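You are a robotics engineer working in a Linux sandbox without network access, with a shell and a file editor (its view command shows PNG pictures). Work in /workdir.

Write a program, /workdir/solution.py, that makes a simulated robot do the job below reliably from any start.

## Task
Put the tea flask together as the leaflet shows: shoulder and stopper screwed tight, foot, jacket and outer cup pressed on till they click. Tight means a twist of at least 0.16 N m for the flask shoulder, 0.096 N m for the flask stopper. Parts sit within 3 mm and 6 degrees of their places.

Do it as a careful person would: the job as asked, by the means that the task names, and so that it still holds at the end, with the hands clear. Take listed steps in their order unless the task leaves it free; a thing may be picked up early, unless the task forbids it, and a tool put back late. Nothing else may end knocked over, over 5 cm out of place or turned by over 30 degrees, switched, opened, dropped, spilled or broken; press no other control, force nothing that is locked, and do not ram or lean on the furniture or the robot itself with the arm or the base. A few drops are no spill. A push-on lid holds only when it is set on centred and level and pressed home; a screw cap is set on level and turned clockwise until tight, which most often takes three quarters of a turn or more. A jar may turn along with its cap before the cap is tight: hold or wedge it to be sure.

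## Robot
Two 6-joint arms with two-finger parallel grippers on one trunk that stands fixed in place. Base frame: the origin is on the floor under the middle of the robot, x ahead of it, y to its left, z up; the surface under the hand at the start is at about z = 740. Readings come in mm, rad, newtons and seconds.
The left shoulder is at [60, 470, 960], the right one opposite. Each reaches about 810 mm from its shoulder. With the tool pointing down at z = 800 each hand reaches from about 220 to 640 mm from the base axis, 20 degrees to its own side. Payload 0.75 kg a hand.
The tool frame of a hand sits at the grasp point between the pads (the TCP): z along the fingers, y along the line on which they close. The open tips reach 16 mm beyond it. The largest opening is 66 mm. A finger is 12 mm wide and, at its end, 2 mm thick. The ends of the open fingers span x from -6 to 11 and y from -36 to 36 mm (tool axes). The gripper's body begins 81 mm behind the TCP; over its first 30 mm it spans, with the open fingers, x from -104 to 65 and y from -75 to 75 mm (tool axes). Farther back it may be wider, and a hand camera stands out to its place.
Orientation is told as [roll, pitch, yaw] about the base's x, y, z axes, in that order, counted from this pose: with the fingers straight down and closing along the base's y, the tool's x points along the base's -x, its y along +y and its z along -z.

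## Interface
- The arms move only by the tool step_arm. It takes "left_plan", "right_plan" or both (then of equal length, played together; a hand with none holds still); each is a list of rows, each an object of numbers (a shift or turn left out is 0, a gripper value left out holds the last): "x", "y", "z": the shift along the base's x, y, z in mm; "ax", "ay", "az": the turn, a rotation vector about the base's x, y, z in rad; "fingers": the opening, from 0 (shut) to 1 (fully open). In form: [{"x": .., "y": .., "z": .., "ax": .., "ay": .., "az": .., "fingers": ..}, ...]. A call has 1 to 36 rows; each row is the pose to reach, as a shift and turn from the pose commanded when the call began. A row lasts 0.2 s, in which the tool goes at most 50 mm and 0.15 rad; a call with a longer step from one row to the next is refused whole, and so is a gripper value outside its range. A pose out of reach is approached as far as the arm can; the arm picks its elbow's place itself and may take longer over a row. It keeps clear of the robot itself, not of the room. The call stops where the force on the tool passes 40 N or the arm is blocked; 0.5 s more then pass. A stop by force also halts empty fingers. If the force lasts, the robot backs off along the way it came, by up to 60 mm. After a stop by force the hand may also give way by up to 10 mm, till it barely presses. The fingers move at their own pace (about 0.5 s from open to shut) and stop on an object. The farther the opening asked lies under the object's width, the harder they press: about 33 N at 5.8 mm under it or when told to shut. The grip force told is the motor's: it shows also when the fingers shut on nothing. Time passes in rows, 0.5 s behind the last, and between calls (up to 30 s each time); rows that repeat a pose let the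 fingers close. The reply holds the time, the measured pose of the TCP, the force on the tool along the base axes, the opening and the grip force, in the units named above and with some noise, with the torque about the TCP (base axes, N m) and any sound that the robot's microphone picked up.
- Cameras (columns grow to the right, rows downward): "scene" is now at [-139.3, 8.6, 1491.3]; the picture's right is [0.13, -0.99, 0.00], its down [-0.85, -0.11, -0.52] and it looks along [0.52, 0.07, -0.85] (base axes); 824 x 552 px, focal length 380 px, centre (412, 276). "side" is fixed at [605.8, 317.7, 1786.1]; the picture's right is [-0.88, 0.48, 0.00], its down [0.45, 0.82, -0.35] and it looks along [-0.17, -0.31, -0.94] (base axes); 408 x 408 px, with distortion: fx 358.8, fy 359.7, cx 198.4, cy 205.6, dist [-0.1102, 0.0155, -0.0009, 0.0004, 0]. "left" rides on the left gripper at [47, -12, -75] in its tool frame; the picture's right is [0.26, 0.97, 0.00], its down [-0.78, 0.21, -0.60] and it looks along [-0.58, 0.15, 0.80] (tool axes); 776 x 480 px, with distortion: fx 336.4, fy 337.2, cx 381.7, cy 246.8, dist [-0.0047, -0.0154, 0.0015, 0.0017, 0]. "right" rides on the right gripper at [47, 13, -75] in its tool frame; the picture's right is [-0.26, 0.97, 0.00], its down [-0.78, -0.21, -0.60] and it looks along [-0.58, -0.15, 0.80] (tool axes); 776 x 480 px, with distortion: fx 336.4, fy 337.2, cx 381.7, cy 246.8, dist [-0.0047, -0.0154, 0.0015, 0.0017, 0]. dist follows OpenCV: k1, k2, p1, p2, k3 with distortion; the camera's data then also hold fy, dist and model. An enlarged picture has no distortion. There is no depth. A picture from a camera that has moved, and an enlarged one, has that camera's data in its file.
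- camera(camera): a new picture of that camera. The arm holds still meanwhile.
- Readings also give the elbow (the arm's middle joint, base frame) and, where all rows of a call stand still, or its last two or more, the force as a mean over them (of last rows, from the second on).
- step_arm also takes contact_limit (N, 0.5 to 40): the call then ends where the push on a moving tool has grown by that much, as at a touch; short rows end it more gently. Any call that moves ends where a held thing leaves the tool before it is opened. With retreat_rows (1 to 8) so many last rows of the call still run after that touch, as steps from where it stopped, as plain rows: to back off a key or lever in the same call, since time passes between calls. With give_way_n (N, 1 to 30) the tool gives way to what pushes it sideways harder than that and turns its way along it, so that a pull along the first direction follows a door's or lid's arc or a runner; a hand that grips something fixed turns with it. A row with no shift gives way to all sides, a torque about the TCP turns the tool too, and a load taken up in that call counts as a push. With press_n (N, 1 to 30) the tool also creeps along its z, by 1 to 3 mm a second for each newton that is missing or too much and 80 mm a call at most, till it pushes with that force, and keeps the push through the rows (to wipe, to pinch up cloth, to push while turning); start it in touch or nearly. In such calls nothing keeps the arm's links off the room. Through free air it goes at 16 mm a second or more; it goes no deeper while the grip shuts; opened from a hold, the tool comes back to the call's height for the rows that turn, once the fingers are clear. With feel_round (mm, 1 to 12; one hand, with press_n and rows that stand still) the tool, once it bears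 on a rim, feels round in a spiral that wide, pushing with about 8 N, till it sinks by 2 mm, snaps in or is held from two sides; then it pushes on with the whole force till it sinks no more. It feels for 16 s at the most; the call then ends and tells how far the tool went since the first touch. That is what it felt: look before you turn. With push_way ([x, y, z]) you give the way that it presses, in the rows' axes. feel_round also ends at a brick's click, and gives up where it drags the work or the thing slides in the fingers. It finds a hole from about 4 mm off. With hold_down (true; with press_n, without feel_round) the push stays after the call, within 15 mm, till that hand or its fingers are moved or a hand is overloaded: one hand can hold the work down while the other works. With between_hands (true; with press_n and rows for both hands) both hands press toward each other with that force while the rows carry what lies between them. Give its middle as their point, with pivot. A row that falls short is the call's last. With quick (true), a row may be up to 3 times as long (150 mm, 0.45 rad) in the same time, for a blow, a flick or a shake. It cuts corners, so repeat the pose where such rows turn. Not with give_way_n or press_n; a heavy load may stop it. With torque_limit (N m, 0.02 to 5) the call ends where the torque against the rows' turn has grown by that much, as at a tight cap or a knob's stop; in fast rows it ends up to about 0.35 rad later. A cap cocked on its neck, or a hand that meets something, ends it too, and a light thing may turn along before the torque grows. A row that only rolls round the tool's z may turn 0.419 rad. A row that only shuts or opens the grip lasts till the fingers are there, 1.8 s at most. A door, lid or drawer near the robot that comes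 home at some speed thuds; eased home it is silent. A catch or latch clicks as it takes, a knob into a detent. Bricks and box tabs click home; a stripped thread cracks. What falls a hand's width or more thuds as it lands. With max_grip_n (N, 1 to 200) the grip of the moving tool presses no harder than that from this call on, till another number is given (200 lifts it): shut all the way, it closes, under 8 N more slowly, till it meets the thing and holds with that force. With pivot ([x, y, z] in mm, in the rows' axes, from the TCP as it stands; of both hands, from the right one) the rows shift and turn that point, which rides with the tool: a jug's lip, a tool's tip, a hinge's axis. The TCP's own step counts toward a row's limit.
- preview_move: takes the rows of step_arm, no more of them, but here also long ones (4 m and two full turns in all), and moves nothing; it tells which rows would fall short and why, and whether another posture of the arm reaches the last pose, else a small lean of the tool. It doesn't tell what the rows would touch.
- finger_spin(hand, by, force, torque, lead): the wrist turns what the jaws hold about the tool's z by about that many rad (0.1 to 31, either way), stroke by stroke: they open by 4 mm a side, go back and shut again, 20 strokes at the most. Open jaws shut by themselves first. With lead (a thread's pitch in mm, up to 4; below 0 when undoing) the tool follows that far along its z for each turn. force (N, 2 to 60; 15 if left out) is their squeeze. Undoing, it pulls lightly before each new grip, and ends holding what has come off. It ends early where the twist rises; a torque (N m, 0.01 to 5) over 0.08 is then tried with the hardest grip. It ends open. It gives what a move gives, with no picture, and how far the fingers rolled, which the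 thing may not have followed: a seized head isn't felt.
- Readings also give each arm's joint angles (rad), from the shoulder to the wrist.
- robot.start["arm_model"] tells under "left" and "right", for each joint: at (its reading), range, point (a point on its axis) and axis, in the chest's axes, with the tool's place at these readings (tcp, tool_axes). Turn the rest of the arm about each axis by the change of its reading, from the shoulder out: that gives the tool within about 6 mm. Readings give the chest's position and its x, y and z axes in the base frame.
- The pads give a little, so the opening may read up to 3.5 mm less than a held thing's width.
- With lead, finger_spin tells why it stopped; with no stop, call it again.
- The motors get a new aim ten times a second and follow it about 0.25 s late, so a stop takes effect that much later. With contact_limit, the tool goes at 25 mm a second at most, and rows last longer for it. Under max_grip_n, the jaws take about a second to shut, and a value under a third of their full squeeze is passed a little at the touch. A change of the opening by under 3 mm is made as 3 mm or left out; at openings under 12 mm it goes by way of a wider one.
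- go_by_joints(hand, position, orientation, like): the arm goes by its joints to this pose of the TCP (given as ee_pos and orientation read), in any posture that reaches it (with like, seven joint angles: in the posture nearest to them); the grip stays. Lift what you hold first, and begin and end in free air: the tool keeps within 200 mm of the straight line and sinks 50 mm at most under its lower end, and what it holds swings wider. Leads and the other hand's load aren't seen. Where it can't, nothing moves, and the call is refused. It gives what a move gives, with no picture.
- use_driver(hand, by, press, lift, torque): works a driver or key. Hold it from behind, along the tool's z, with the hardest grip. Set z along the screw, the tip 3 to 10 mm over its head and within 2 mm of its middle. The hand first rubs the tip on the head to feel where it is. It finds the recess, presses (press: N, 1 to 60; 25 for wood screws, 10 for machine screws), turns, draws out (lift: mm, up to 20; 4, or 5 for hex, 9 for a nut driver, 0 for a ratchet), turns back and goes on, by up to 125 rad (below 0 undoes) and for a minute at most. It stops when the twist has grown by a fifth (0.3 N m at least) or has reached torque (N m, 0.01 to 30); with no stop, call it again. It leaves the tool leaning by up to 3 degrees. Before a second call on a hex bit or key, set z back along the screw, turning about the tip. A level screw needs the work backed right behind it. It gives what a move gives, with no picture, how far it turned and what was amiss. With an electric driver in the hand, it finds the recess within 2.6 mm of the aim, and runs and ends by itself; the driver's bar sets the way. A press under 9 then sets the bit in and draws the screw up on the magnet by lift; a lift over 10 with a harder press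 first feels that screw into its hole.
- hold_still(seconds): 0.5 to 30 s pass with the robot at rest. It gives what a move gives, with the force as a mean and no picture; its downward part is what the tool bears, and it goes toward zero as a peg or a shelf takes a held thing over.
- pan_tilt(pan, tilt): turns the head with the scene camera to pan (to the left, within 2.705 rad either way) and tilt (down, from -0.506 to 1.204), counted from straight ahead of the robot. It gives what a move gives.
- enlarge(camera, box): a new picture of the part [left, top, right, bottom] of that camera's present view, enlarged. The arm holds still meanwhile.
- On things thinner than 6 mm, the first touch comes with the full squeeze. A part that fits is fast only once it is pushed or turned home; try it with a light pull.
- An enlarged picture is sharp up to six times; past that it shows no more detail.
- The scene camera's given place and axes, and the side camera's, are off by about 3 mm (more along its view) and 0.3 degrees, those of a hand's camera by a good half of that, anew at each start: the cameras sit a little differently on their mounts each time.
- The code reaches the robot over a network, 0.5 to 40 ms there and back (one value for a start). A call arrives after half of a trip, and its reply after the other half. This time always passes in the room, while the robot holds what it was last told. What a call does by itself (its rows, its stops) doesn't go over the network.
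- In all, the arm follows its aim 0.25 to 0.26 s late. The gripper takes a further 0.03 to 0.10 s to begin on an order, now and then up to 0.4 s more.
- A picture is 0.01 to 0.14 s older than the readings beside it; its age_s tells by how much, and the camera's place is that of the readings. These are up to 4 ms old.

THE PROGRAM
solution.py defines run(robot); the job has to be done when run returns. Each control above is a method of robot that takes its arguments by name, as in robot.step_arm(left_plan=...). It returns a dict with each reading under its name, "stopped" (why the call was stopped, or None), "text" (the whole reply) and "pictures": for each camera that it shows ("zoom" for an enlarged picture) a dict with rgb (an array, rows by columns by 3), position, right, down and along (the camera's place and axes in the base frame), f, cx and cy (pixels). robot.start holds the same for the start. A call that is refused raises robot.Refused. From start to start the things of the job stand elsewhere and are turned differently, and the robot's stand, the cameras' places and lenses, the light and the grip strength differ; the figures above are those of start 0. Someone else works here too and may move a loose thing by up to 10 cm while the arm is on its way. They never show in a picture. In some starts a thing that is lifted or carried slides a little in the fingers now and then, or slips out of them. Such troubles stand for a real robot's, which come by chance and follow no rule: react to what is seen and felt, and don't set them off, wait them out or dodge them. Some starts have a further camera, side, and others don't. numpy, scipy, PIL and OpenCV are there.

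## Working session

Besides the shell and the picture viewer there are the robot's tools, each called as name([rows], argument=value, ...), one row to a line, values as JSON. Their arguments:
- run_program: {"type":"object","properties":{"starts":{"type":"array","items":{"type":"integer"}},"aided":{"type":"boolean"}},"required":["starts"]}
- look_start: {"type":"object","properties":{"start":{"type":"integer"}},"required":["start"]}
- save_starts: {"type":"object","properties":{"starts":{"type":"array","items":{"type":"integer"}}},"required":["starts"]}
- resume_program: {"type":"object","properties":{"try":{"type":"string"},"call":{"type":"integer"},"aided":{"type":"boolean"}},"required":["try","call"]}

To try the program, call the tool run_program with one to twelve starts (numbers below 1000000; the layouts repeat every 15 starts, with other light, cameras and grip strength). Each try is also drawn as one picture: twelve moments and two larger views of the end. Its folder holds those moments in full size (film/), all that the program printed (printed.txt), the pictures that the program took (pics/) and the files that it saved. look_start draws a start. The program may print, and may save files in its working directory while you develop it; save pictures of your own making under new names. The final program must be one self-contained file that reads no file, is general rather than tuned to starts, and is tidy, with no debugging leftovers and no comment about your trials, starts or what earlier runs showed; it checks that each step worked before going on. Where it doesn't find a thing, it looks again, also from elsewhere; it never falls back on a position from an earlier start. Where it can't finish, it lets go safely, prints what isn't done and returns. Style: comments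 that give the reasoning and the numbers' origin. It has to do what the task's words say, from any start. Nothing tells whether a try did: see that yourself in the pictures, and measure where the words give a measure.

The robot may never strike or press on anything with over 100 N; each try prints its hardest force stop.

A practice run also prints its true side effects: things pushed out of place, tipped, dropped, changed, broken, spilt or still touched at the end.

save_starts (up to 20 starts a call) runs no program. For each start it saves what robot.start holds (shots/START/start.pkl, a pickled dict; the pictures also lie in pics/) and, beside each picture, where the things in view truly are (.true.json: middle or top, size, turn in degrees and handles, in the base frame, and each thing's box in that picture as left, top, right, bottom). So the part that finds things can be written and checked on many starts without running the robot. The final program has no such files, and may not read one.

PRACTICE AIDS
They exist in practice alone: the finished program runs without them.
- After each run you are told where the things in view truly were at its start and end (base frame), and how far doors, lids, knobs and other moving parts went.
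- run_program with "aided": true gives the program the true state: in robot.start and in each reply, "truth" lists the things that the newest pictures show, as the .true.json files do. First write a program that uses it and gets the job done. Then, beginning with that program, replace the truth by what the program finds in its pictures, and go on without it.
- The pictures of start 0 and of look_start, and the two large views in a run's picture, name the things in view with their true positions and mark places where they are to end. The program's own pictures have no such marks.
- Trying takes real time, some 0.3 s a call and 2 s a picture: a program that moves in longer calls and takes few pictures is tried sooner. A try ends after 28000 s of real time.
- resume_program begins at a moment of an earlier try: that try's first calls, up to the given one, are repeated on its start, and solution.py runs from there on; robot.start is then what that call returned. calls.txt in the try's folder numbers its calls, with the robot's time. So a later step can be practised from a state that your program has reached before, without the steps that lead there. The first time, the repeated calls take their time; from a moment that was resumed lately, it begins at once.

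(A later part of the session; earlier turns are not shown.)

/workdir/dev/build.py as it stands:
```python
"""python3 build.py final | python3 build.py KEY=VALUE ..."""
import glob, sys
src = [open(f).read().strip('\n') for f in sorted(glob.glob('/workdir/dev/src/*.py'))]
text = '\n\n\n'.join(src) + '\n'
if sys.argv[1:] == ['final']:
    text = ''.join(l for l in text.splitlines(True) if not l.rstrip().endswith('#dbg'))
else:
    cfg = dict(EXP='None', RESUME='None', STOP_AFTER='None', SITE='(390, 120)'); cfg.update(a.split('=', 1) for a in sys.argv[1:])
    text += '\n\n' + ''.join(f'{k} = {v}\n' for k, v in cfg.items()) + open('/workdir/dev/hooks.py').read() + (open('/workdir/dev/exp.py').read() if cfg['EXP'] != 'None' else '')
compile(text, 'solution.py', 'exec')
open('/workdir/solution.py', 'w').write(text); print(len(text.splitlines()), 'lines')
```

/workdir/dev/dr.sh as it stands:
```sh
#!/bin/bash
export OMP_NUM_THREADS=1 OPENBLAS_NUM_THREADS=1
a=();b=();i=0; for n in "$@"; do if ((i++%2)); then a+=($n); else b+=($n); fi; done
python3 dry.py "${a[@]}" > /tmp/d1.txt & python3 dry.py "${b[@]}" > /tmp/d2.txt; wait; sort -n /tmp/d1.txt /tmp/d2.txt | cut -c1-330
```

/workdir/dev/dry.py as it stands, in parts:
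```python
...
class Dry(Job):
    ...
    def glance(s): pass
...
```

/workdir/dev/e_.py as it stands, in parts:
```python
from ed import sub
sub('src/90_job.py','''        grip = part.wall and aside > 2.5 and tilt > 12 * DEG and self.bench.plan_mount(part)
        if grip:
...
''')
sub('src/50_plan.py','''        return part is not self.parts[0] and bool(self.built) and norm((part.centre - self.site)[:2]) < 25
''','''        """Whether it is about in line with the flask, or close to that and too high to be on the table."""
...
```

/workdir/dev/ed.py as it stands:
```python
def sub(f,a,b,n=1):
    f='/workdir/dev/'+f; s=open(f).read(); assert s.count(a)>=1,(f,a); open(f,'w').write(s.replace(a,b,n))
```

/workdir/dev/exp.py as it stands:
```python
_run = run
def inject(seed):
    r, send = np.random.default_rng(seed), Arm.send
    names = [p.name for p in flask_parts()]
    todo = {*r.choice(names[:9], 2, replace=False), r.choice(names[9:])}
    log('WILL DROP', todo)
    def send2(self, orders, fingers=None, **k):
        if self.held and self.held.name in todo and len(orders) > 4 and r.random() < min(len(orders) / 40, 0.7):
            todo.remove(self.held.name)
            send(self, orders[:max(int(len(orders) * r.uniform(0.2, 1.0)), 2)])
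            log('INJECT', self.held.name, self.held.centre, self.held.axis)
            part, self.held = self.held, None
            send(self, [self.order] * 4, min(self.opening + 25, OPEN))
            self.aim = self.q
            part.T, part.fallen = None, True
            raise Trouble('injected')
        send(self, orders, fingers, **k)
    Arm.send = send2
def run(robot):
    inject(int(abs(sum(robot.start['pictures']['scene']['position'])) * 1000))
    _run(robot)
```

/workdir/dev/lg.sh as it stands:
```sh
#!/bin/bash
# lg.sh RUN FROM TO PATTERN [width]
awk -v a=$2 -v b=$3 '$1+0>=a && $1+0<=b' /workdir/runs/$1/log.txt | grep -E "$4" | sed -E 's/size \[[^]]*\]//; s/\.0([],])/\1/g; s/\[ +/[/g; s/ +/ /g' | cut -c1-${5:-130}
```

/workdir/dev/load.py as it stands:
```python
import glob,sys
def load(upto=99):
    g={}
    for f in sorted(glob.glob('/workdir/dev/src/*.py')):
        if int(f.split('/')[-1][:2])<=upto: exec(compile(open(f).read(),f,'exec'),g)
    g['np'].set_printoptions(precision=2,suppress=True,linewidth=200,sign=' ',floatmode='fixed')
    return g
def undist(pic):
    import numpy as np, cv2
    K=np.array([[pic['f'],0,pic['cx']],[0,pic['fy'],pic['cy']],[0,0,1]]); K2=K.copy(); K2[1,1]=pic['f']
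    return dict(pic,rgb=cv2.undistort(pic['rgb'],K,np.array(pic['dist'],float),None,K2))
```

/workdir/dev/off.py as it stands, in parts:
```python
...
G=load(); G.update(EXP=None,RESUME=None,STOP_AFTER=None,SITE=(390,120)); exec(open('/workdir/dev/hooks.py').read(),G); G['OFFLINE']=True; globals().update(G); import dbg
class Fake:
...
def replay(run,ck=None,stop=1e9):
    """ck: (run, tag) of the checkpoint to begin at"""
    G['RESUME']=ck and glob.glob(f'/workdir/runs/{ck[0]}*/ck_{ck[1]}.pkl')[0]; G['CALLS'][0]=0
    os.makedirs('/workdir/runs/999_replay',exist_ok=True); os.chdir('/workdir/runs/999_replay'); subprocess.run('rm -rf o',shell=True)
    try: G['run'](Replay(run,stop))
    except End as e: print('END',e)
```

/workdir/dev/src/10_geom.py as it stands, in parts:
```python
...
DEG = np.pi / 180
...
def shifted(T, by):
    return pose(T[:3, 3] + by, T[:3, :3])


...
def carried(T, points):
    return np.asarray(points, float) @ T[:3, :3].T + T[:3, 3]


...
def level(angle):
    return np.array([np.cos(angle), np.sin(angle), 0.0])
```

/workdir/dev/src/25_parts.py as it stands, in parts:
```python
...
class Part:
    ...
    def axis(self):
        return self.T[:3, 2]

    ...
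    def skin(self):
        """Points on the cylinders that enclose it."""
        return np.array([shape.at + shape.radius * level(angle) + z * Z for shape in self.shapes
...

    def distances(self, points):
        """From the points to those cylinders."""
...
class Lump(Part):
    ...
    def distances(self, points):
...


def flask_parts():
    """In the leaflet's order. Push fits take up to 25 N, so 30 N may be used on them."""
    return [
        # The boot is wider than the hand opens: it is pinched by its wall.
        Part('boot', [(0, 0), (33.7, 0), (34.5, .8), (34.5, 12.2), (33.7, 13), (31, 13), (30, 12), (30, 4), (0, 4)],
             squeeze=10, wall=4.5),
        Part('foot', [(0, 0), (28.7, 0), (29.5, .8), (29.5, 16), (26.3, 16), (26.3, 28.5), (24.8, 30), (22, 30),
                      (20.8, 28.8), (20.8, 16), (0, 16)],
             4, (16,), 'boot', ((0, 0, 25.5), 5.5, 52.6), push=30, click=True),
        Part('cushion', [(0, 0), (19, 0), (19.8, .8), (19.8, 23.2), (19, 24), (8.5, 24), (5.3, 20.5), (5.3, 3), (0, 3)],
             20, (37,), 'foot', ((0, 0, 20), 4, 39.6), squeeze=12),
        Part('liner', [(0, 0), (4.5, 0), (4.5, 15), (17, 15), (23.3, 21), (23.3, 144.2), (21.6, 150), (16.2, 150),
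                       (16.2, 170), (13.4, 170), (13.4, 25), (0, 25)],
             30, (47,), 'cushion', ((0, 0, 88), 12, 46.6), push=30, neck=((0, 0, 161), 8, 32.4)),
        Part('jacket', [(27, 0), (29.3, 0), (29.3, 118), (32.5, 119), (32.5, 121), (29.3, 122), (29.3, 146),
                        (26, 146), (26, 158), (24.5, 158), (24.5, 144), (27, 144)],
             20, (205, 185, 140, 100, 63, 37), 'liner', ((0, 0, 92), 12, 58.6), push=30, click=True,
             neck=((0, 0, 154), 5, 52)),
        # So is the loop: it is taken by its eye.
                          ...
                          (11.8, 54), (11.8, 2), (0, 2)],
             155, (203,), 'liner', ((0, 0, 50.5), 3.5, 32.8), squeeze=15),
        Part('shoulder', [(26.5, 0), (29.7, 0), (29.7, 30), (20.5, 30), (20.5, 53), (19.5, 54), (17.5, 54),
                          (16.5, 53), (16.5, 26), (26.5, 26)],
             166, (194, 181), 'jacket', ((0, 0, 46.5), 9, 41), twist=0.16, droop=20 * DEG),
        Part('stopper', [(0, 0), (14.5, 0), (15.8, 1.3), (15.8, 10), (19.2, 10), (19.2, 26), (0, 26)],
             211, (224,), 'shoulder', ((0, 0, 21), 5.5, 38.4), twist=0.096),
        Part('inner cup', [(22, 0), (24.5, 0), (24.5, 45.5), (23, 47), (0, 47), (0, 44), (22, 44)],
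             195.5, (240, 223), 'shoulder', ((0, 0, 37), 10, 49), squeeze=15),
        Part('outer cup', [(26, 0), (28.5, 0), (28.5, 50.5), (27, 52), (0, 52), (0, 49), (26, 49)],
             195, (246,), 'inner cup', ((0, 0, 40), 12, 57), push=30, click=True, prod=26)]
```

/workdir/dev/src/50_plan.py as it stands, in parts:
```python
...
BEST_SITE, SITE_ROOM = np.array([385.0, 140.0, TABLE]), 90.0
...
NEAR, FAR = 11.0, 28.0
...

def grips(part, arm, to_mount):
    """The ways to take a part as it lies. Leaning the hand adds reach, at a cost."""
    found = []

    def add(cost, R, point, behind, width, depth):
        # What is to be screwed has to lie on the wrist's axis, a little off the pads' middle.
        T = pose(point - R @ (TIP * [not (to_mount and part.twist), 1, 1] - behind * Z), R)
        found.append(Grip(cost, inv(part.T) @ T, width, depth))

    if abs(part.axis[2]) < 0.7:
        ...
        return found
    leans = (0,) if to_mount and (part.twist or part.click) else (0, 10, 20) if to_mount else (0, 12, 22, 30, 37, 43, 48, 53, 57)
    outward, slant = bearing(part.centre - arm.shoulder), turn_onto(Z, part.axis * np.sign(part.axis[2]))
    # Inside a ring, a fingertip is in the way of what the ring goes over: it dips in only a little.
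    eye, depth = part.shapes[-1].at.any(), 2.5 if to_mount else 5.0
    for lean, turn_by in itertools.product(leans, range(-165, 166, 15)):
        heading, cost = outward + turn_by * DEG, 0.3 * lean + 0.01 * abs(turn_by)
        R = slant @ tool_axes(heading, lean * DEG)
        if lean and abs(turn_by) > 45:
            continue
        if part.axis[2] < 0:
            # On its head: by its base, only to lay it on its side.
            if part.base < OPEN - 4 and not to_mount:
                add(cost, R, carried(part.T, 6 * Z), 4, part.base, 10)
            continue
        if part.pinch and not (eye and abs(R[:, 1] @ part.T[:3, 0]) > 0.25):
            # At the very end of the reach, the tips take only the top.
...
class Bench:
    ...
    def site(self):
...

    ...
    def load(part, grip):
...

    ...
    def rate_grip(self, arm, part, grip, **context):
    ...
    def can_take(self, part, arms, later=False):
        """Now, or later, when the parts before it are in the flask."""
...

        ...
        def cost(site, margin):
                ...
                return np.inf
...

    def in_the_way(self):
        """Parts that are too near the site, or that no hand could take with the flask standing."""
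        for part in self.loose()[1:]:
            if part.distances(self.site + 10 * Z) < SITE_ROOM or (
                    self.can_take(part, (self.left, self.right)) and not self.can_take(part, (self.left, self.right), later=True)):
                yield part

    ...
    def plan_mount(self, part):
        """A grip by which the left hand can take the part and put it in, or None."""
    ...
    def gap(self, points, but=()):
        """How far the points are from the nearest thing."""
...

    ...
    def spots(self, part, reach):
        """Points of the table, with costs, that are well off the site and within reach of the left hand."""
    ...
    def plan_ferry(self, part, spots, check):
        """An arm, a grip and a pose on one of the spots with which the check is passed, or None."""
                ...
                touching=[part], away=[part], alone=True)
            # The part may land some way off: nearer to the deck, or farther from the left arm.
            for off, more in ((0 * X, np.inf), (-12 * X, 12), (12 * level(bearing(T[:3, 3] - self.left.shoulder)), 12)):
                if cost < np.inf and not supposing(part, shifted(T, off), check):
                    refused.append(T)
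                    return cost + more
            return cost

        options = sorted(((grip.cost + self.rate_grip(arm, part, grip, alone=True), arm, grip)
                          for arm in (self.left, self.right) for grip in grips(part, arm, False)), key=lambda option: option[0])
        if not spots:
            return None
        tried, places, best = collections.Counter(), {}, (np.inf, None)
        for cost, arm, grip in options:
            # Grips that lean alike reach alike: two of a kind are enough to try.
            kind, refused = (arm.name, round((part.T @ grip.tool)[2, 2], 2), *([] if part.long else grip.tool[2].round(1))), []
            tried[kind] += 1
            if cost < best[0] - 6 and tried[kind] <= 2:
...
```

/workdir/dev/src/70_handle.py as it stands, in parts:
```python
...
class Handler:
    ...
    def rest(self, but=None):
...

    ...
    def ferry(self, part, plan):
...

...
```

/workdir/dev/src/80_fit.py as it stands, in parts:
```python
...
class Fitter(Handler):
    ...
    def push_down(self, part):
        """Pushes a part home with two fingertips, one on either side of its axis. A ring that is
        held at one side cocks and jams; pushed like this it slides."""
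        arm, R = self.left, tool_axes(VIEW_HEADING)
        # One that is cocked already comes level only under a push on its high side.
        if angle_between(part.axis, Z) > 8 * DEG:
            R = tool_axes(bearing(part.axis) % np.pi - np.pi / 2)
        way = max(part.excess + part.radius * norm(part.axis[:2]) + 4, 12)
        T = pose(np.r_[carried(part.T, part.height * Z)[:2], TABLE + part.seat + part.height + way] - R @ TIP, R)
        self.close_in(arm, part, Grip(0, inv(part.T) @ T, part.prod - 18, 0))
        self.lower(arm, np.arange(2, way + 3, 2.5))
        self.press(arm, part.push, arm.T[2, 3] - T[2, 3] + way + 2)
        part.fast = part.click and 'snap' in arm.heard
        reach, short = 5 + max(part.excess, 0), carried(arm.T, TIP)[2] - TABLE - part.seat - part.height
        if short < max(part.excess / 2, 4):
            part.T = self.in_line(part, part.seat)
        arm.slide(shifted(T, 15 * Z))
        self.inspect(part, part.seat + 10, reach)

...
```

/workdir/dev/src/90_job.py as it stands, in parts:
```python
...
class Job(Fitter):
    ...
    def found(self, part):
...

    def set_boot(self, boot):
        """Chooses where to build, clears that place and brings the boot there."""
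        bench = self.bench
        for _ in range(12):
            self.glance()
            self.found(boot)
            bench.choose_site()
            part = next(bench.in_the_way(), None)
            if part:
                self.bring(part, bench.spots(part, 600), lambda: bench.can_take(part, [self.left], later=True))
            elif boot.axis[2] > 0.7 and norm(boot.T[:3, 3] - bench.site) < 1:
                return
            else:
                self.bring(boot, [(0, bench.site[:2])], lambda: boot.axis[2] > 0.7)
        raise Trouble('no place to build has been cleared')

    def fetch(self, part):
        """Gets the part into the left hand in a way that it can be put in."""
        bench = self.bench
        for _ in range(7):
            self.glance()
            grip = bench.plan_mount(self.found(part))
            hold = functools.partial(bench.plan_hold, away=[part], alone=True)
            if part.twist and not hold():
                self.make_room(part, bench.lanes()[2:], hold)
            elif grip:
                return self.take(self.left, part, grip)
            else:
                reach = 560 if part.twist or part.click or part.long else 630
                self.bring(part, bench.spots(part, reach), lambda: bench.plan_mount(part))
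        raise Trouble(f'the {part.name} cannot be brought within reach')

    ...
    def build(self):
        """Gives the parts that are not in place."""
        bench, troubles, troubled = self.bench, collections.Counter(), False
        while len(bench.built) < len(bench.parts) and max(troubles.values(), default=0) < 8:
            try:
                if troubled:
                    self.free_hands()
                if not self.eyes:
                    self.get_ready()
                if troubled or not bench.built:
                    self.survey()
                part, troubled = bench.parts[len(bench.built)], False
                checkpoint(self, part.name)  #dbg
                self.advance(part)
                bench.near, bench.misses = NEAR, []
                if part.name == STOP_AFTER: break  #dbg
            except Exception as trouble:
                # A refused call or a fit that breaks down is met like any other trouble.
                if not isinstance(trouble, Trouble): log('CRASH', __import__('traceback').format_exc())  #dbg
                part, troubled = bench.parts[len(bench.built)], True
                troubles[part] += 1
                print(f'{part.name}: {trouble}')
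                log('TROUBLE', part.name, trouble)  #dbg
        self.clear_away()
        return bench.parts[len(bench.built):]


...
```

View /workdir/pics/a.png

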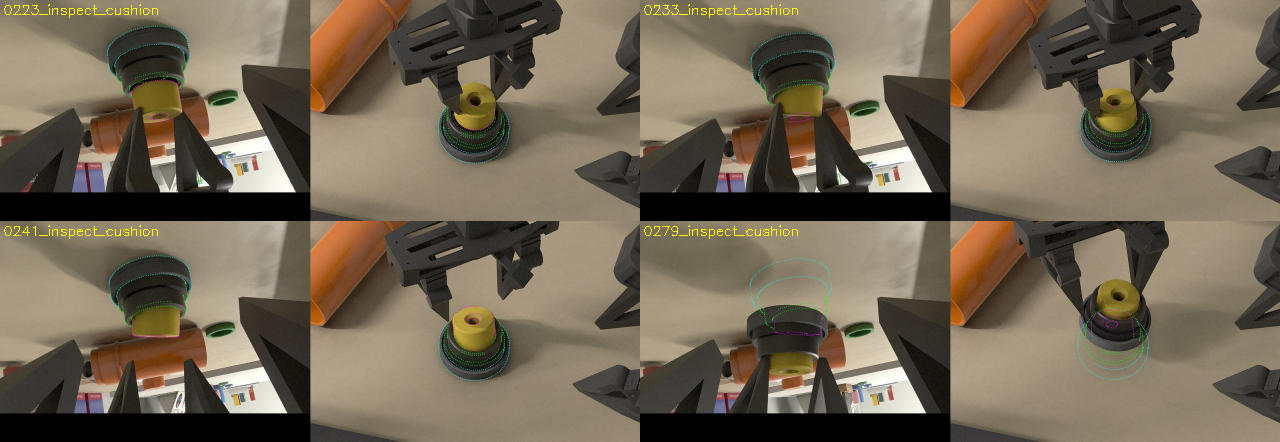

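```bash
cd /workdir/dev && cat dry.py && python3 - <<'E'
from ed import sub
sub('src/25_parts.py',"((0, 0, 20), 4, 39.6), squeeze=12)","((0, 0, 20), 4, 39.6), squeeze=12, prod=26)")
sub('src/50_plan.py','''def grips(part, arm, to_mount):
    """The ways to take a part as it lies. Leaning the hand adds reach, at a cost."""''','''def grips(part, arm, to_mount, cramped=False):
    """The ways to take a part as it lies. Leaning the hand outward adds reach, at a cost; where
    it is cramped, it may lean to any side."""''')
sub('src/50_plan.py',"if lean and abs(turn_by) > 45:","if lean and abs(turn_by) > 45 and not cramped:")
sub('src/50_plan.py','''        options = sorted(((grip.cost + self.rate_grip(arm, part, grip, alone=True), arm, grip)
                          for arm in (self.left, self.right) for grip in grips(part, arm, False)), key=lambda option: option[0])''','''        options = sorted(((grip.cost + self.rate_grip(arm, part, grip, alone=True), arm, grip) for arm in (self.left, self.right)
                          for grip in grips(part, arm, False, self.near < NEAR)), key=lambda option: option[0])''')
sub('src/50_plan.py',"def in_the_way(self):","def in_the_way(self, room):")
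sub('src/50_plan.py',"if part.distances(self.site + 10 * Z) < SITE_ROOM or (","if part.distances(self.site + 10 * Z) < room or (")
sub('src/90_job.py',"next(bench.in_the_way(), None)","next(bench.in_the_way(SITE_ROOM), None)")
sub('src/90_job.py','''    def fetch(self, part):
        """Gets the part into the left hand in a way that it can be put in."""
        bench = self.bench
        for _ in range(7):
            self.glance()
            grip = bench.plan_mount(self.found(part))
''','''    def keep_site_clear(self):
        """A part that has come to stand beside the flask is moved before that grows over it.
        The flask itself slides a little under the work, hence the 20 mm."""
        bench = self.bench
        for part in bench.in_the_way(SITE_ROOM - 20):
            plan = bench.plan_ferry(part, bench.spots(part, 600), lambda: bench.can_take(part, [self.left], later=True))
            if plan:
                return self.ferry(part, plan)

    def fetch(self, part):
        """Gets the part into the left hand in a way that it can be put in."""
        bench = self.bench
        for _ in range(7):
            self.glance()
            self.keep_site_clear()
            grip = bench.plan_mount(self.found(part))
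''')
E
python3 build.py; nproc
```

```text
"""Kinematic dry run of the planner: python3 dry.py n1 n2 ... (>=100: random layouts)"""
from off import *
import json,time,traceback
def layout(n):
    if n<15:
        S={}
        for f in sorted(glob.glob(f'/workdir/shots/{n}/pics/*.true.json')):
            d=json.load(open(f))
            for t in (d if isinstance(d,list) else d.get('things',d)): S[t['name']]=t
        return S
    r=np.random.default_rng(n); base=layout(n%15); S={k:v for k,v in base.items() if k not in dbg.TRUE.values() or k=='liner block'}
    pool=np.array([t['centre'][:2] for m in range(15) for k,t in layout(m).items() if k in dbg.TRUE.values() and k!='liner block'])
    placed=[pillar(S.get('liner block',dict(centre=[610,340]))['centre'],45,24)]; W=walls(S)
    for p in sorted(flask_parts(),key=lambda p:-p.height):
        while True:
            xy=pool[r.integers(len(pool))]+r.normal(size=2)*25
            t=dict(name=dbg.TRUE[p.name],centre=[*xy,740+(p.radius if p.long else p.height/2)],yaw=r.uniform(-180,180),tilt=90*p.long)
            p.T=dbg.true_pose(t,p.height); P=carried(p.T,p.skin())
            if 255<xy[0]<760 and P[:,0].min()>195 and W.query(P[:,:2])[0].min()>25 and min(o.distances(P).min() for o in placed)>18: break
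        placed.append(p); S[t['name']]=t
    return S
REAL=pickle.load(open('/workdir/dev/walls.pkl','rb'))
def walls(S):
    c=S.get('flask leaflet',dict(centre=[760,-110]))['centre']
    return cKDTree([(x,y) for x in range(int(c[0])-95,1000,8) for y in range(int(c[1])-215,int(c[1])+215,8)]+[(x,y) for x in range(835,900,8) for y in range(405,740,8)])
def send(s,orders,fingers=None,**k):
    s.order=s.read=np.array(orders[-1])
    if fingers is not None: s.opening=fingers or s.want
    if s.held: s.held.T=s.T@s.grip
    if ((s.read<LOWEST-.1)|(s.read>HIGHEST+.1)).any(): EV.append(f'LIMIT {s.name} {s.read}')
def settle(s,q): s.order=s.read=s.aim=q
Arm.send,Arm.settle,Arm.lag=send,settle,lambda s,q:0*q
class FE:
    def __init__(s,robot,arms): s.mounts={a.name:inv(a.read_pose)@camera_pose(robot.start['pictures'][a.name]) for a in arms}
    def calibrate(s,a): pass
G['Eyes']=FE; G['checkpoint']=lambda j,t:lg('==== checkpoint',t); EV=[]; rng=np.random.default_rng(0)
def lg(*a):
    if a[0]=='ferry': EV.append(f'{a[1]}:{a[2][0]}{a[4]:.0f}')
    if a[0]=='TROUBLE': EV.append(f'!!{a[1]}: {a[2]}')
    if V and a[0] in('ferry','TROUBLE','==== checkpoint'): print(*a)
G['log']=lg; G['print']=lambda *a:None; V=os.environ.get('V')
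class Dry(Job):
    def survey(s):
        b=s.bench
        s.rest()
        if b.walls is None:
            for p in b.parts: p.T=dbg.true_pose(s.S[dbg.TRUE[p.name]],p.height)
            b.lumps=[Lump(np.array([(1,1),(1,-1),(-1,1),(-1,-1)])*36.+s.S.get('liner block',dict(centre=[610,340]))['centre'][:2],25)]; b.walls=walls(s.S)
            if s.n in REAL: b.lumps=[Lump(l,25) for l in REAL[s.n]['lumps']]; b.walls=cKDTree(REAL[s.n]['walls'])
    def glance(s): pass
    def sight(s,*a,**k): pass
    def check_grip(s,a): pass
    def locate(s,p): p.T=shifted(p.T,np.r_[rng.normal(size=2)*8,0])
    def close_in(s,arm,part,grip): arm.want=grip.width; Job.close_in(s,arm,part,grip)
    def inspect(s,part,height,reach): s.watch(height)
    def lower(s,arm,depths,touch=0):
        p=arm.held
        if p: arm.slide(shifted(arm.T,-(p.excess if s.bench.on_flask(p) else 14)*Z))
        return True
    def press(s,arm,*a): arm.heard='snap'
    def screw(s,part): s.hold_flask(); s.let_go(s.right,40); part.fast=True
    def free_hands(s):
        if EV and EV[-1].startswith('!!'): raise End
        Job.free_hands(s)
def dry(n):
    global rng; rng=np.random.default_rng(n+int(os.environ.get("SEED",0)))
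    EV.clear(); t=time.process_time(); f=Fake(); f.Refused=ZeroDivisionError; j=Dry(f); j.S=layout(n); j.n=n
    out=1
    try: out=j.build()
    except End: pass
    print(n,'OK' if not out else 'FAIL',f'{time.process_time()-t:.0f}s',j.bench.site[:2].round(),len(EV),' '.join(EV),flush=True); return j
if __name__=='__main__':
    for n in sys.argv[1:]:
        try: dry(int(n))
        except Exception: print(n,traceback.format_exc()[-500:]); break
2461 lines
2
```

```bash
cd /workdir/dev && cat > dry_mv.py <<'E'
"""a part is put beside the flask: python3 dry_mv.py from to"""
from dry import *
import dry as D
RUNS=[r.split('/')[-1] for r in sorted(glob.glob('/workdir/runs/043*')+glob.glob('/workdir/runs/038*')) if os.path.exists(r+'/ck_outer_cup.pkl')]
def case(n):
    r=np.random.default_rng(n); D.rng=r; run=RUNS[r.integers(len(RUNS))]; k=int(r.integers(1,12)); m=k if n%3 else int(r.integers(k,12))
    names=[p.name for p in flask_parts()]
    G['RESUME']=f"/workdir/runs/{run}/ck_{names[k].replace(' ','_')}.pkl"; f=Fake(); f.Refused=ZeroDivisionError; j=Dry(f); b=j.bench; p=b.parts[m]; j.rest()
    T0=p.T
    while True:
        a,d=r.uniform(-180,180),r.uniform(45,170); p.T=T0; p.T=shifted(T0,(b.site+d*level(a*DEG)-p.centre)*[1,1,0]); gap=p.distances(b.site+8*Z)-34.5
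        if 3<gap<45 and b.gap(carried(p.T,p.skin()),[p]).min()>3: break
    G['STOP_AFTER']=p.name; EV.clear(); t=time.process_time()
    try: j.build()
    except End: pass
    print(n,'OK' if p in b.built else 'FAIL',f'{time.process_time()-t:.0f}s',b.site[:2].astype(int),names[k],'/',p.name,f'{a:.0f} gap {gap:.0f}',' '.join(EV)[:90],flush=True); return j
if __name__=='__main__':
    for n in range(int(sys.argv[1]),int(sys.argv[2])): case(n)
E
export OMP_NUM_THREADS=1 OPENBLAS_NUM_THREADS=1; (timeout 400 python3 dry_mv.py 0 24 > /tmp/m1.txt 2>&1 &  timeout 400 python3 dry_mv.py 24 48 > /tmp/m2.txt 2>&1; wait); cat /tmp/m1.txt /tmp/m2.txt | cut -c1-130
```

```text
0 OK 8s [ 380  137] shoulder / inner cup 83 gap 8 inner cup:l48 shoulder:r22 stopper:r48
1 FAIL 35s [ 386  134] gasket / gasket 162 gap 6 inner cup:l37 gasket:l53 !!gasket: the left arm has no free way
2 OK 1s [ 381  136] liner / liner -147 gap 22 
3 OK 1s [ 400  166] foot / cushion -146 gap 45 
4 OK 4s [ 385  162] outer cup / outer cup -8 gap 36 outer cup:l53
5 OK 4s [ 337  129] stopper / stopper -42 gap 42 stopper:r30
6 OK 7s [ 346  155] gasket / stopper -47 gap 38 strainer:r12 shoulder:r0 stopper:r43
7 OK 3s [ 377  123] strainer / strainer -99 gap 32 strainer:r43
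8 OK 3s [ 381  160] jacket / jacket 33 gap 20 
9 OK 5s [ 349  153] inner cup / outer cup -170 gap 37 outer cup:r53
10 OK 4s [ 404  169] outer cup / outer cup 123 gap 35 outer cup:l43
11 OK 1s [ 378  139] cushion / cushion -170 gap 9 
12 OK 15s [ 377  140] liner / outer cup -112 gap 4 outer cup:l0 loop:r37 shoulder:l12 stopper:r0 inner cup:r0
13 OK 2s [ 385  143] inner cup / inner cup 175 gap 22 inner cup:r43
14 OK 1s [ 387  136] inner cup / inner cup 78 gap 44 inner cup:l43
15 OK 15s [ 377  123] shoulder / inner cup 26 gap 4 shoulder:r0 stopper:r22 inner cup:l48
16 OK 13s [ 380  140] strainer / strainer -25 gap 6 stopper:l12 shoulder:l12 strainer:r53
17 OK 3s [ 353  139] inner cup / inner cup -47 gap 13 inner cup:r48
18 OK 18s [ 383  141] loop / gasket -9 gap 3 gasket:l37
19 OK 6s [ 376  142] loop / loop 153 gap 11 loop:l37
20 OK 14s [ 381  142] jacket / jacket 175 gap 14 jacket:l30
21 FAIL 10s [ 342  119] stopper / inner cup 177 gap 12 stopper:r0 !!inner cup: the hands have no room to work on the inner cup
22 OK 2s [ 352  140] loop / loop 55 gap 34 loop:l0
23 OK 6s [ 336   74] shoulder / shoulder 127 gap 6 shoulder:l43
24 OK 54s [ 336  159] jacket / inner cup 76 gap 37 jacket:l41 gasket:r0 strainer:r22 stopper:r0 inner cup:l43
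25 OK 0s [ 379  140] cushion / cushion -180 gap 18 
26 OK 34s [ 380  137] gasket / gasket 7 gap 13 gasket:l43
27 OK 12s [ 336   74] shoulder / shoulder -136 gap 21 shoulder:r48 shoulder:l12
28 OK 14s [ 336  129] inner cup / inner cup 103 gap 27 inner cup:l43
29 OK 1s [ 379  119] foot / foot -173 gap 30 
30 OK 38s [ 374  137] liner / stopper -62 gap 5 stopper:l0 jacket:l34 loop:l22 gasket:r0 shoulder:r22
31 OK 1s [ 383  145] inner cup / inner cup -104 gap 39 inner cup:r37
32 OK 1s [ 380  141] cushion / cushion 26 gap 38 
33 OK 2s [ 383  141] loop / strainer 147 gap 26 strainer:l37
34 OK 1s [ 384  142] foot / foot 134 gap 11 
35 OK 2s [ 374  137] jacket / jacket -180 gap 37 
36 OK 76s [ 334  156] cushion / gasket 142 gap 38 jacket:l41 gasket:l43
37 OK 1s [ 382  138] shoulder / shoulder 73 gap 21 shoulder:l48
38 OK 33s [ 342  143] gasket / gasket -6 gap 5 stopper:l0 gasket:l43
39 OK 9s [ 328  143] gasket / strainer -131 gap 32 strainer:r48 gasket:r12
40 OK 53s [ 377  142] stopper / stopper 83 gap 5 outer cup:l0 stopper:l48
41 OK 2s [ 336  129] outer cup / outer cup 37 gap 24 outer cup:l48
42 OK 9s [ 386  142] stopper / inner cup -134 gap 42 stopper:r30
43 OK 5s [ 380  140] shoulder / shoulder -85 gap 33 shoulder:r37
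44 OK 0s [ 337  125] cushion / cushion -87 gap 41 
45 OK 7s [ 377  123] strainer / inner cup 167 gap 45 shoulder:r0 stopper:r22
46 OK 5s [ 381  143] inner cup / inner cup -152 gap 20 inner cup:r43
47 OK 6s [ 374  136] stopper / stopper -65 gap 16 stopper:r48
```

```bash
cd /workdir/dev && cat > mkck.py <<'E'
"""mkck.py RUN TAG CALL : replays from a checkpoint up to that call and saves the state as ck_x.pkl"""
from off import *
import shutil,io,contextlib
run,tag,stop=sys.argv[1],sys.argv[2],int(sys.argv[3]); J=[]; r0=G['restore']; G['restore']=lambda j:(J.append(j),r0(j))
buf=io.StringIO()
with contextlib.redirect_stdout(buf): replay(run,(run,tag),stop)
print(buf.getvalue()[-200:])
G['OFFLINE']=False; G['CALLS'][0]=stop; G['checkpoint'](J[0],'x'); shutil.copy('ck_x.pkl','/workdir/dev/ck_x.pkl')
E
python3 mkck.py 043_start137 cushion 241; python3 build.py "RESUME='/workdir/dev/ck_x.pkl'" "STOP_AFTER='cushion'"; python3 -c "
import pickle; print(pickle.load(open('/workdir/runs/043_start143/ck_strainer.pkl','rb'))['calls'])"
```

```text
am [ 0.17  0.33  0.56] [-0.22  0.13  0.01] [ 0.98  0.92  0.93  0.82] [  72  142   49  139] H [  0.90  97.00   0.97  78.00] 0.00
241 seated? cushion 2.60 5.76 17.58 False 
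END 242 step_arm vs step_arm

2461 lines
637
```

resume_program(try="043_start137", call=241, aided=true)

```text
start 137: the program ran to its end; ended at 466 s after 38 calls; force stops 0; side effects: none; picture: runs/044_start137/film.png
truly, at the start (base frame, mm): flask boot middle [542.0, 17.0, 746.0], turned -87.0 degrees; liner cushion middle [691.0, 231.0, 752.0], turned -152.0 degrees; steel liner middle [507.0, 330.0, 764.0], turned 6.0 degrees; carry loop middle [538.0, -223.0, 748.0], turned -89.0 degrees; neck gasket middle [359.0, 5.0, 745.0], turned -47.0 degrees; tea strainer middle [542.0, -91.0, 767.0], turned -10.0 degrees; inner cup middle [264.0, 64.0, 764.0], turned -18.0 degrees; flask foot middle [475.0, 110.0, 755.0], turned 80.0 degrees; flask jacket middle [449.0, 218.0, 772.0], turned 158.0 degrees; flask shoulder middle [451.0, -136.0, 767.0], turned 6.0 degrees; flask stopper middle [607.0, 191.0, 753.0], turned -126.0 degrees; outer cup middle [503.0, 505.0, 766.0], turned 26.0 degrees; liner block middle [610.0, 340.0, 752.0], turned -90.0 degrees
truly, at the end (base frame, mm): flask boot middle [332.0, 86.0, 746.0], turned -69.0 degrees; liner cushion middle [331.0, 86.0, 772.0], turned -93.0 degrees; steel liner middle [507.0, 330.0, 764.0], turned 6.0 degrees; carry loop middle [538.0, -223.0, 748.0], turned -89.0 degrees; neck gasket middle [297.0, 287.0, 745.0], turned -28.0 degrees; tea strainer middle [542.0, -91.0, 767.0], turned -10.0 degrees; inner cup middle [386.0, 355.0, 764.0], turned 26.0 degrees; flask foot middle [332.0, 86.0, 759.0], turned -175.0 degrees; flask jacket middle [401.0, 234.0, 772.0], turned 78.0 degrees; flask shoulder middle [451.0, -136.0, 767.0], turned 6.0 degrees; flask stopper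 middle [607.0, 191.0, 753.0], turned -126.0 degrees; outer cup middle [503.0, 505.0, 766.0], turned 26.0 degrees
Not put in: liner, jacket, loop, gasket, strainer, shoulder, stopper, inner cup, outer cup
```

```bash
cd /workdir/dev && ./lg.sh 044_start137 0 2000 'seated|press|sight|lower|TROUBLE' 110
```

```text
243 seated? cushion 2.77 5.91 18.45 False TRUE [332, 87, 777] tilt 18 yaw -92.0 z [757, 797]
246 sight left cushion [4.11 2.47 0.57] [-0.81 0.97 -1.74] support 0.92
250 sight left cushion [-0.05 0.09 0.20] [-0.05 0.02 -0.35] support 0.89
256 sight left cushion [-0.29 -0.04 -0.13] [-0.00 -0.13 -0.24] support 0.89
257 lower 2.00 [0.15 -0.46 0.98] [0.99 -1.38 2.47]
258 lower 4.50 [-0.09 -0.47 1.10] [1.26 -1.22 2.83]
259 lower 7.00 [0.10 -0.35 0.67] [1.06 -1.10 3.36]
260 lower 9.50 [0.33 -0.62 1.96] [1.16 -1.52 4.20]
261 lower 12.00 [-0.61 0.48 0.04] [1.32 -1.31 2.51]
262 lower 14.50 [-0.47 0.61 -0.87] [0.52 -0.56 2.36]
263 lower 17.00 [-0.23 0.12 0.63] [-0.56 0.49 6.79]
265 press 3.50 [-0.41 0.11 -0.59] [-2.00 2.79 11.03]
269 seated? cushion 0.84 0.42 0.99 False TRUE [331, 86, 772] tilt 0 yaw -93.0 z [760, 784]
```

```bash
cd /workdir/dev && python3 - <<'E'
from ed import sub
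sub('src/25_parts.py',"((0, 0, 37), 10, 49), squeeze=15)","((0, 0, 37), 10, 49), squeeze=15, prod=26)")
sub('src/80_fit.py','''on either side of its axis. A ring that is
        held at one side cocks and jams; pushed like this it slides."""''','''on either side of its axis. In a grip it may
        cock and jam, as a ring does that is held at one side; pushed like this it slides."""''')
E
cp ../runs/043_start143/ck_strainer.pkl ck_x.pkl; python3 build.py "RESUME='/workdir/dev/ck_x.pkl'" "STOP_AFTER='strainer'"
```

```text
2461 lines
```

resume_program(try="043_start143", call=637, aided=true)

```text
start 143: the program ran to its end; ended at 1207 s after 86 calls; force stops 0; side effects: none; picture: runs/045_start143/film.png
truly, at the start (base frame, mm): flask boot middle [562.0, 227.0, 746.0], turned 114.0 degrees; liner cushion middle [513.0, 642.0, 752.0], turned -8.0 degrees; steel liner middle [477.0, 497.0, 764.0], turned -123.0 degrees; carry loop middle [499.0, -112.0, 748.0], turned -117.0 degrees; neck gasket middle [431.0, 285.0, 745.0], turned 0.0 degrees; tea strainer middle [426.0, 153.0, 767.0], turned -14.0 degrees; inner cup middle [364.0, 178.0, 764.0], turned -84.0 degrees; flask foot middle [693.0, 362.0, 755.0], turned 92.0 degrees; flask jacket middle [729.0, 545.0, 772.0], turned 120.0 degrees; flask shoulder middle [502.0, 28.0, 767.0], turned -90.0 degrees; flask stopper middle [481.0, 367.0, 753.0], turned -65.0 degrees; outer cup middle [570.0, 347.0, 766.0], turned -140.0 degrees; liner block middle [610.0, 440.0, 752.0], turned -90.0 degrees
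truly, at the end (base frame, mm): flask boot middle [329.0, 82.0, 746.0], turned 83.0 degrees; liner cushion middle [329.0, 82.0, 772.0], turned 6.0 degrees; steel liner middle [329.0, 82.0, 855.0], turned 13.0 degrees; carry loop middle [317.0, 89.0, 890.0], turned 150.0 degrees; neck gasket middle [329.0, 83.0, 925.0], turned 62.0 degrees; tea strainer middle [329.0, 83.0, 922.0], turned 87.0 degrees; inner cup middle [320.0, 263.0, 764.0], turned -79.0 degrees; flask foot middle [329.0, 82.0, 759.0], turned 133.0 degrees; flask jacket middle [329.0, 82.0, 839.0], turned 91.0 degrees; flask shoulder middle [476.0, 219.0, 767.0], turned -76.0 degrees; flask stopper middle [481.0, 367.0, 753.0], turned -65.0 degrees; outer cup middle [570.0, 347.0, 766.0], turned -140.0 degrees; liner block middle [610.0, 440.0, 752.0], turned -90.0 degrees
Not put in: shoulder, stopper, inner cup, outer cup
```

```bash
cd /workdir/dev; ./lg.sh 045_start143 0 2000 'seated|ferry|sight|locate|held|TROUBLE' 120 | head -24
```

```text
639 ferry strainer left lean 43.00 [383.30 75.06 767.00] -> [404.00 306.00 740.00]
644 sight left strainer [2.74 2.06 4.04] [-0.33 -0.05 -0.13] support 0.84
647 sight left strainer [-1.20 -0.78 -0.74] [-0.10 -0.09 0.02] support 0.79
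651 sight left strainer [-0.94 -0.47 -0.48] [0.03 -0.27 -0.02] support 0.84
654 held strainer [-0.09 -0.11 0.02] [-0.03 0.09 0.00] 0.88 31.90 TRUE [385, 79, 807] tilt 0 yaw -3.0 z [780, 834]
669 locate strainer [0.15 2.25] 0.87 TRUE [405, 312, 767] tilt 0 yaw 22.0 z [740, 794]
674 sight left strainer [0.04 0.01 1.16] [0.20 0.16 0.00] support 0.92
676 sight left strainer [0.10 -0.24 -1.12] [0.00 0.19 -0.02] support 0.94
678 sight left strainer [0.43 0.07 -0.34] [0.05 0.07 0.01] support 0.94
681 held strainer [0.74 -0.05 -0.32] [0.02 -0.59 -0.00] 0.80 31.00 TRUE [405, 311, 807] tilt 0 yaw 22.0 z [780, 834]
684 held strainer [-0.13 -0.30 0.36] [-0.56 0.19 -0.00] 0.97 31.00 TRUE [329, 81, 986] tilt 1 yaw 87.0 z [959, 1013]
713 seated? strainer 0.37 -0.37 0.80 False TRUE [329, 83, 922] tilt 0 yaw 87.0 z [895, 949]
```

```bash
cd /workdir/dev && cp -r src bak/src_046 && python3 build.py && ./dr.sh 0 1 2 3 4 5 6 7 8 9 10 11 12 13 14 | cut -c1-150
```

```text
2461 lines
0 OK 43s [ 331.00   89.00] 7 boot:l12 cushion:l37 loop:r43 gasket:r0 strainer:r22 stopper:r43 inner cup:r0
1 OK 38s [ 343.00  150.00] 6 liner:l0 boot:l0 jacket:l41 gasket:r0 strainer:r22 stopper:r0
2 OK 12s [ 364.00  169.00] 8 jacket:l0 boot:l22 boot:l0 cushion:l30 loop:r12 strainer:r12 shoulder:r0 stopper:l12
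3 OK 17s [ 383.00  135.00] 6 shoulder:l0 boot:l22 loop:r0 strainer:l30 stopper:r48 inner cup:r0
4 OK 21s [ 393.00  145.00] 7 liner:l0 boot:l0 loop:r43 shoulder:l12 stopper:r0 inner cup:r0 outer cup:l43
5 OK 36s [ 348.00  123.00] 7 shoulder:l0 boot:l22 liner:l30 loop:l22 gasket:r0 stopper:l57 inner cup:r0
6 OK 22s [ 370.00  149.00] 8 outer cup:l0 boot:l0 cushion:l0 foot:l30 strainer:r0 shoulder:r0 stopper:l43 inner cup:r30
7 OK 60s [ 348.00  133.00] 8 strainer:l0 boot:l0 cushion:l43 liner:l26 loop:r30 shoulder:r0 stopper:r48 inner cup:r0
8 OK 24s [ 319.00   77.00] 6 inner cup:l0 boot:l0 foot:l22 jacket:l30 loop:r0 shoulder:l22
9 OK 21s [ 374.00  182.00] 9 boot:l0 foot:l30 cushion:r0 jacket:l21 loop:r0 gasket:r0 shoulder:r0 stopper:r48 inner cup:r0
10 OK 51s [ 371.00  134.00] 7 boot:l0 jacket:l34 loop:l22 gasket:r0 shoulder:r22 stopper:r48 inner cup:r12
11 OK 43s [ 390.00  136.00] 8 outer cup:l0 boot:l0 shoulder:l12 foot:l53 loop:r30 strainer:l57 stopper:r12 inner cup:r0
12 OK 16s [ 386.00  146.00] 5 strainer:l0 boot:l12 loop:r0 shoulder:r0 stopper:r37
13 OK 31s [ 351.00  153.00] 10 loop:l43 shoulder:l0 boot:l0 foot:l22 cushion:l30 liner:l26 loop:r0 gasket:r12 stopper:r48 inner cup:r0
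14 OK 84s [ 346.00  112.00] 8 boot:l0 foot:l12 shoulder:l12 jacket:l43 loop:l0 strainer:r22 stopper:r0 inner cup:r0
```

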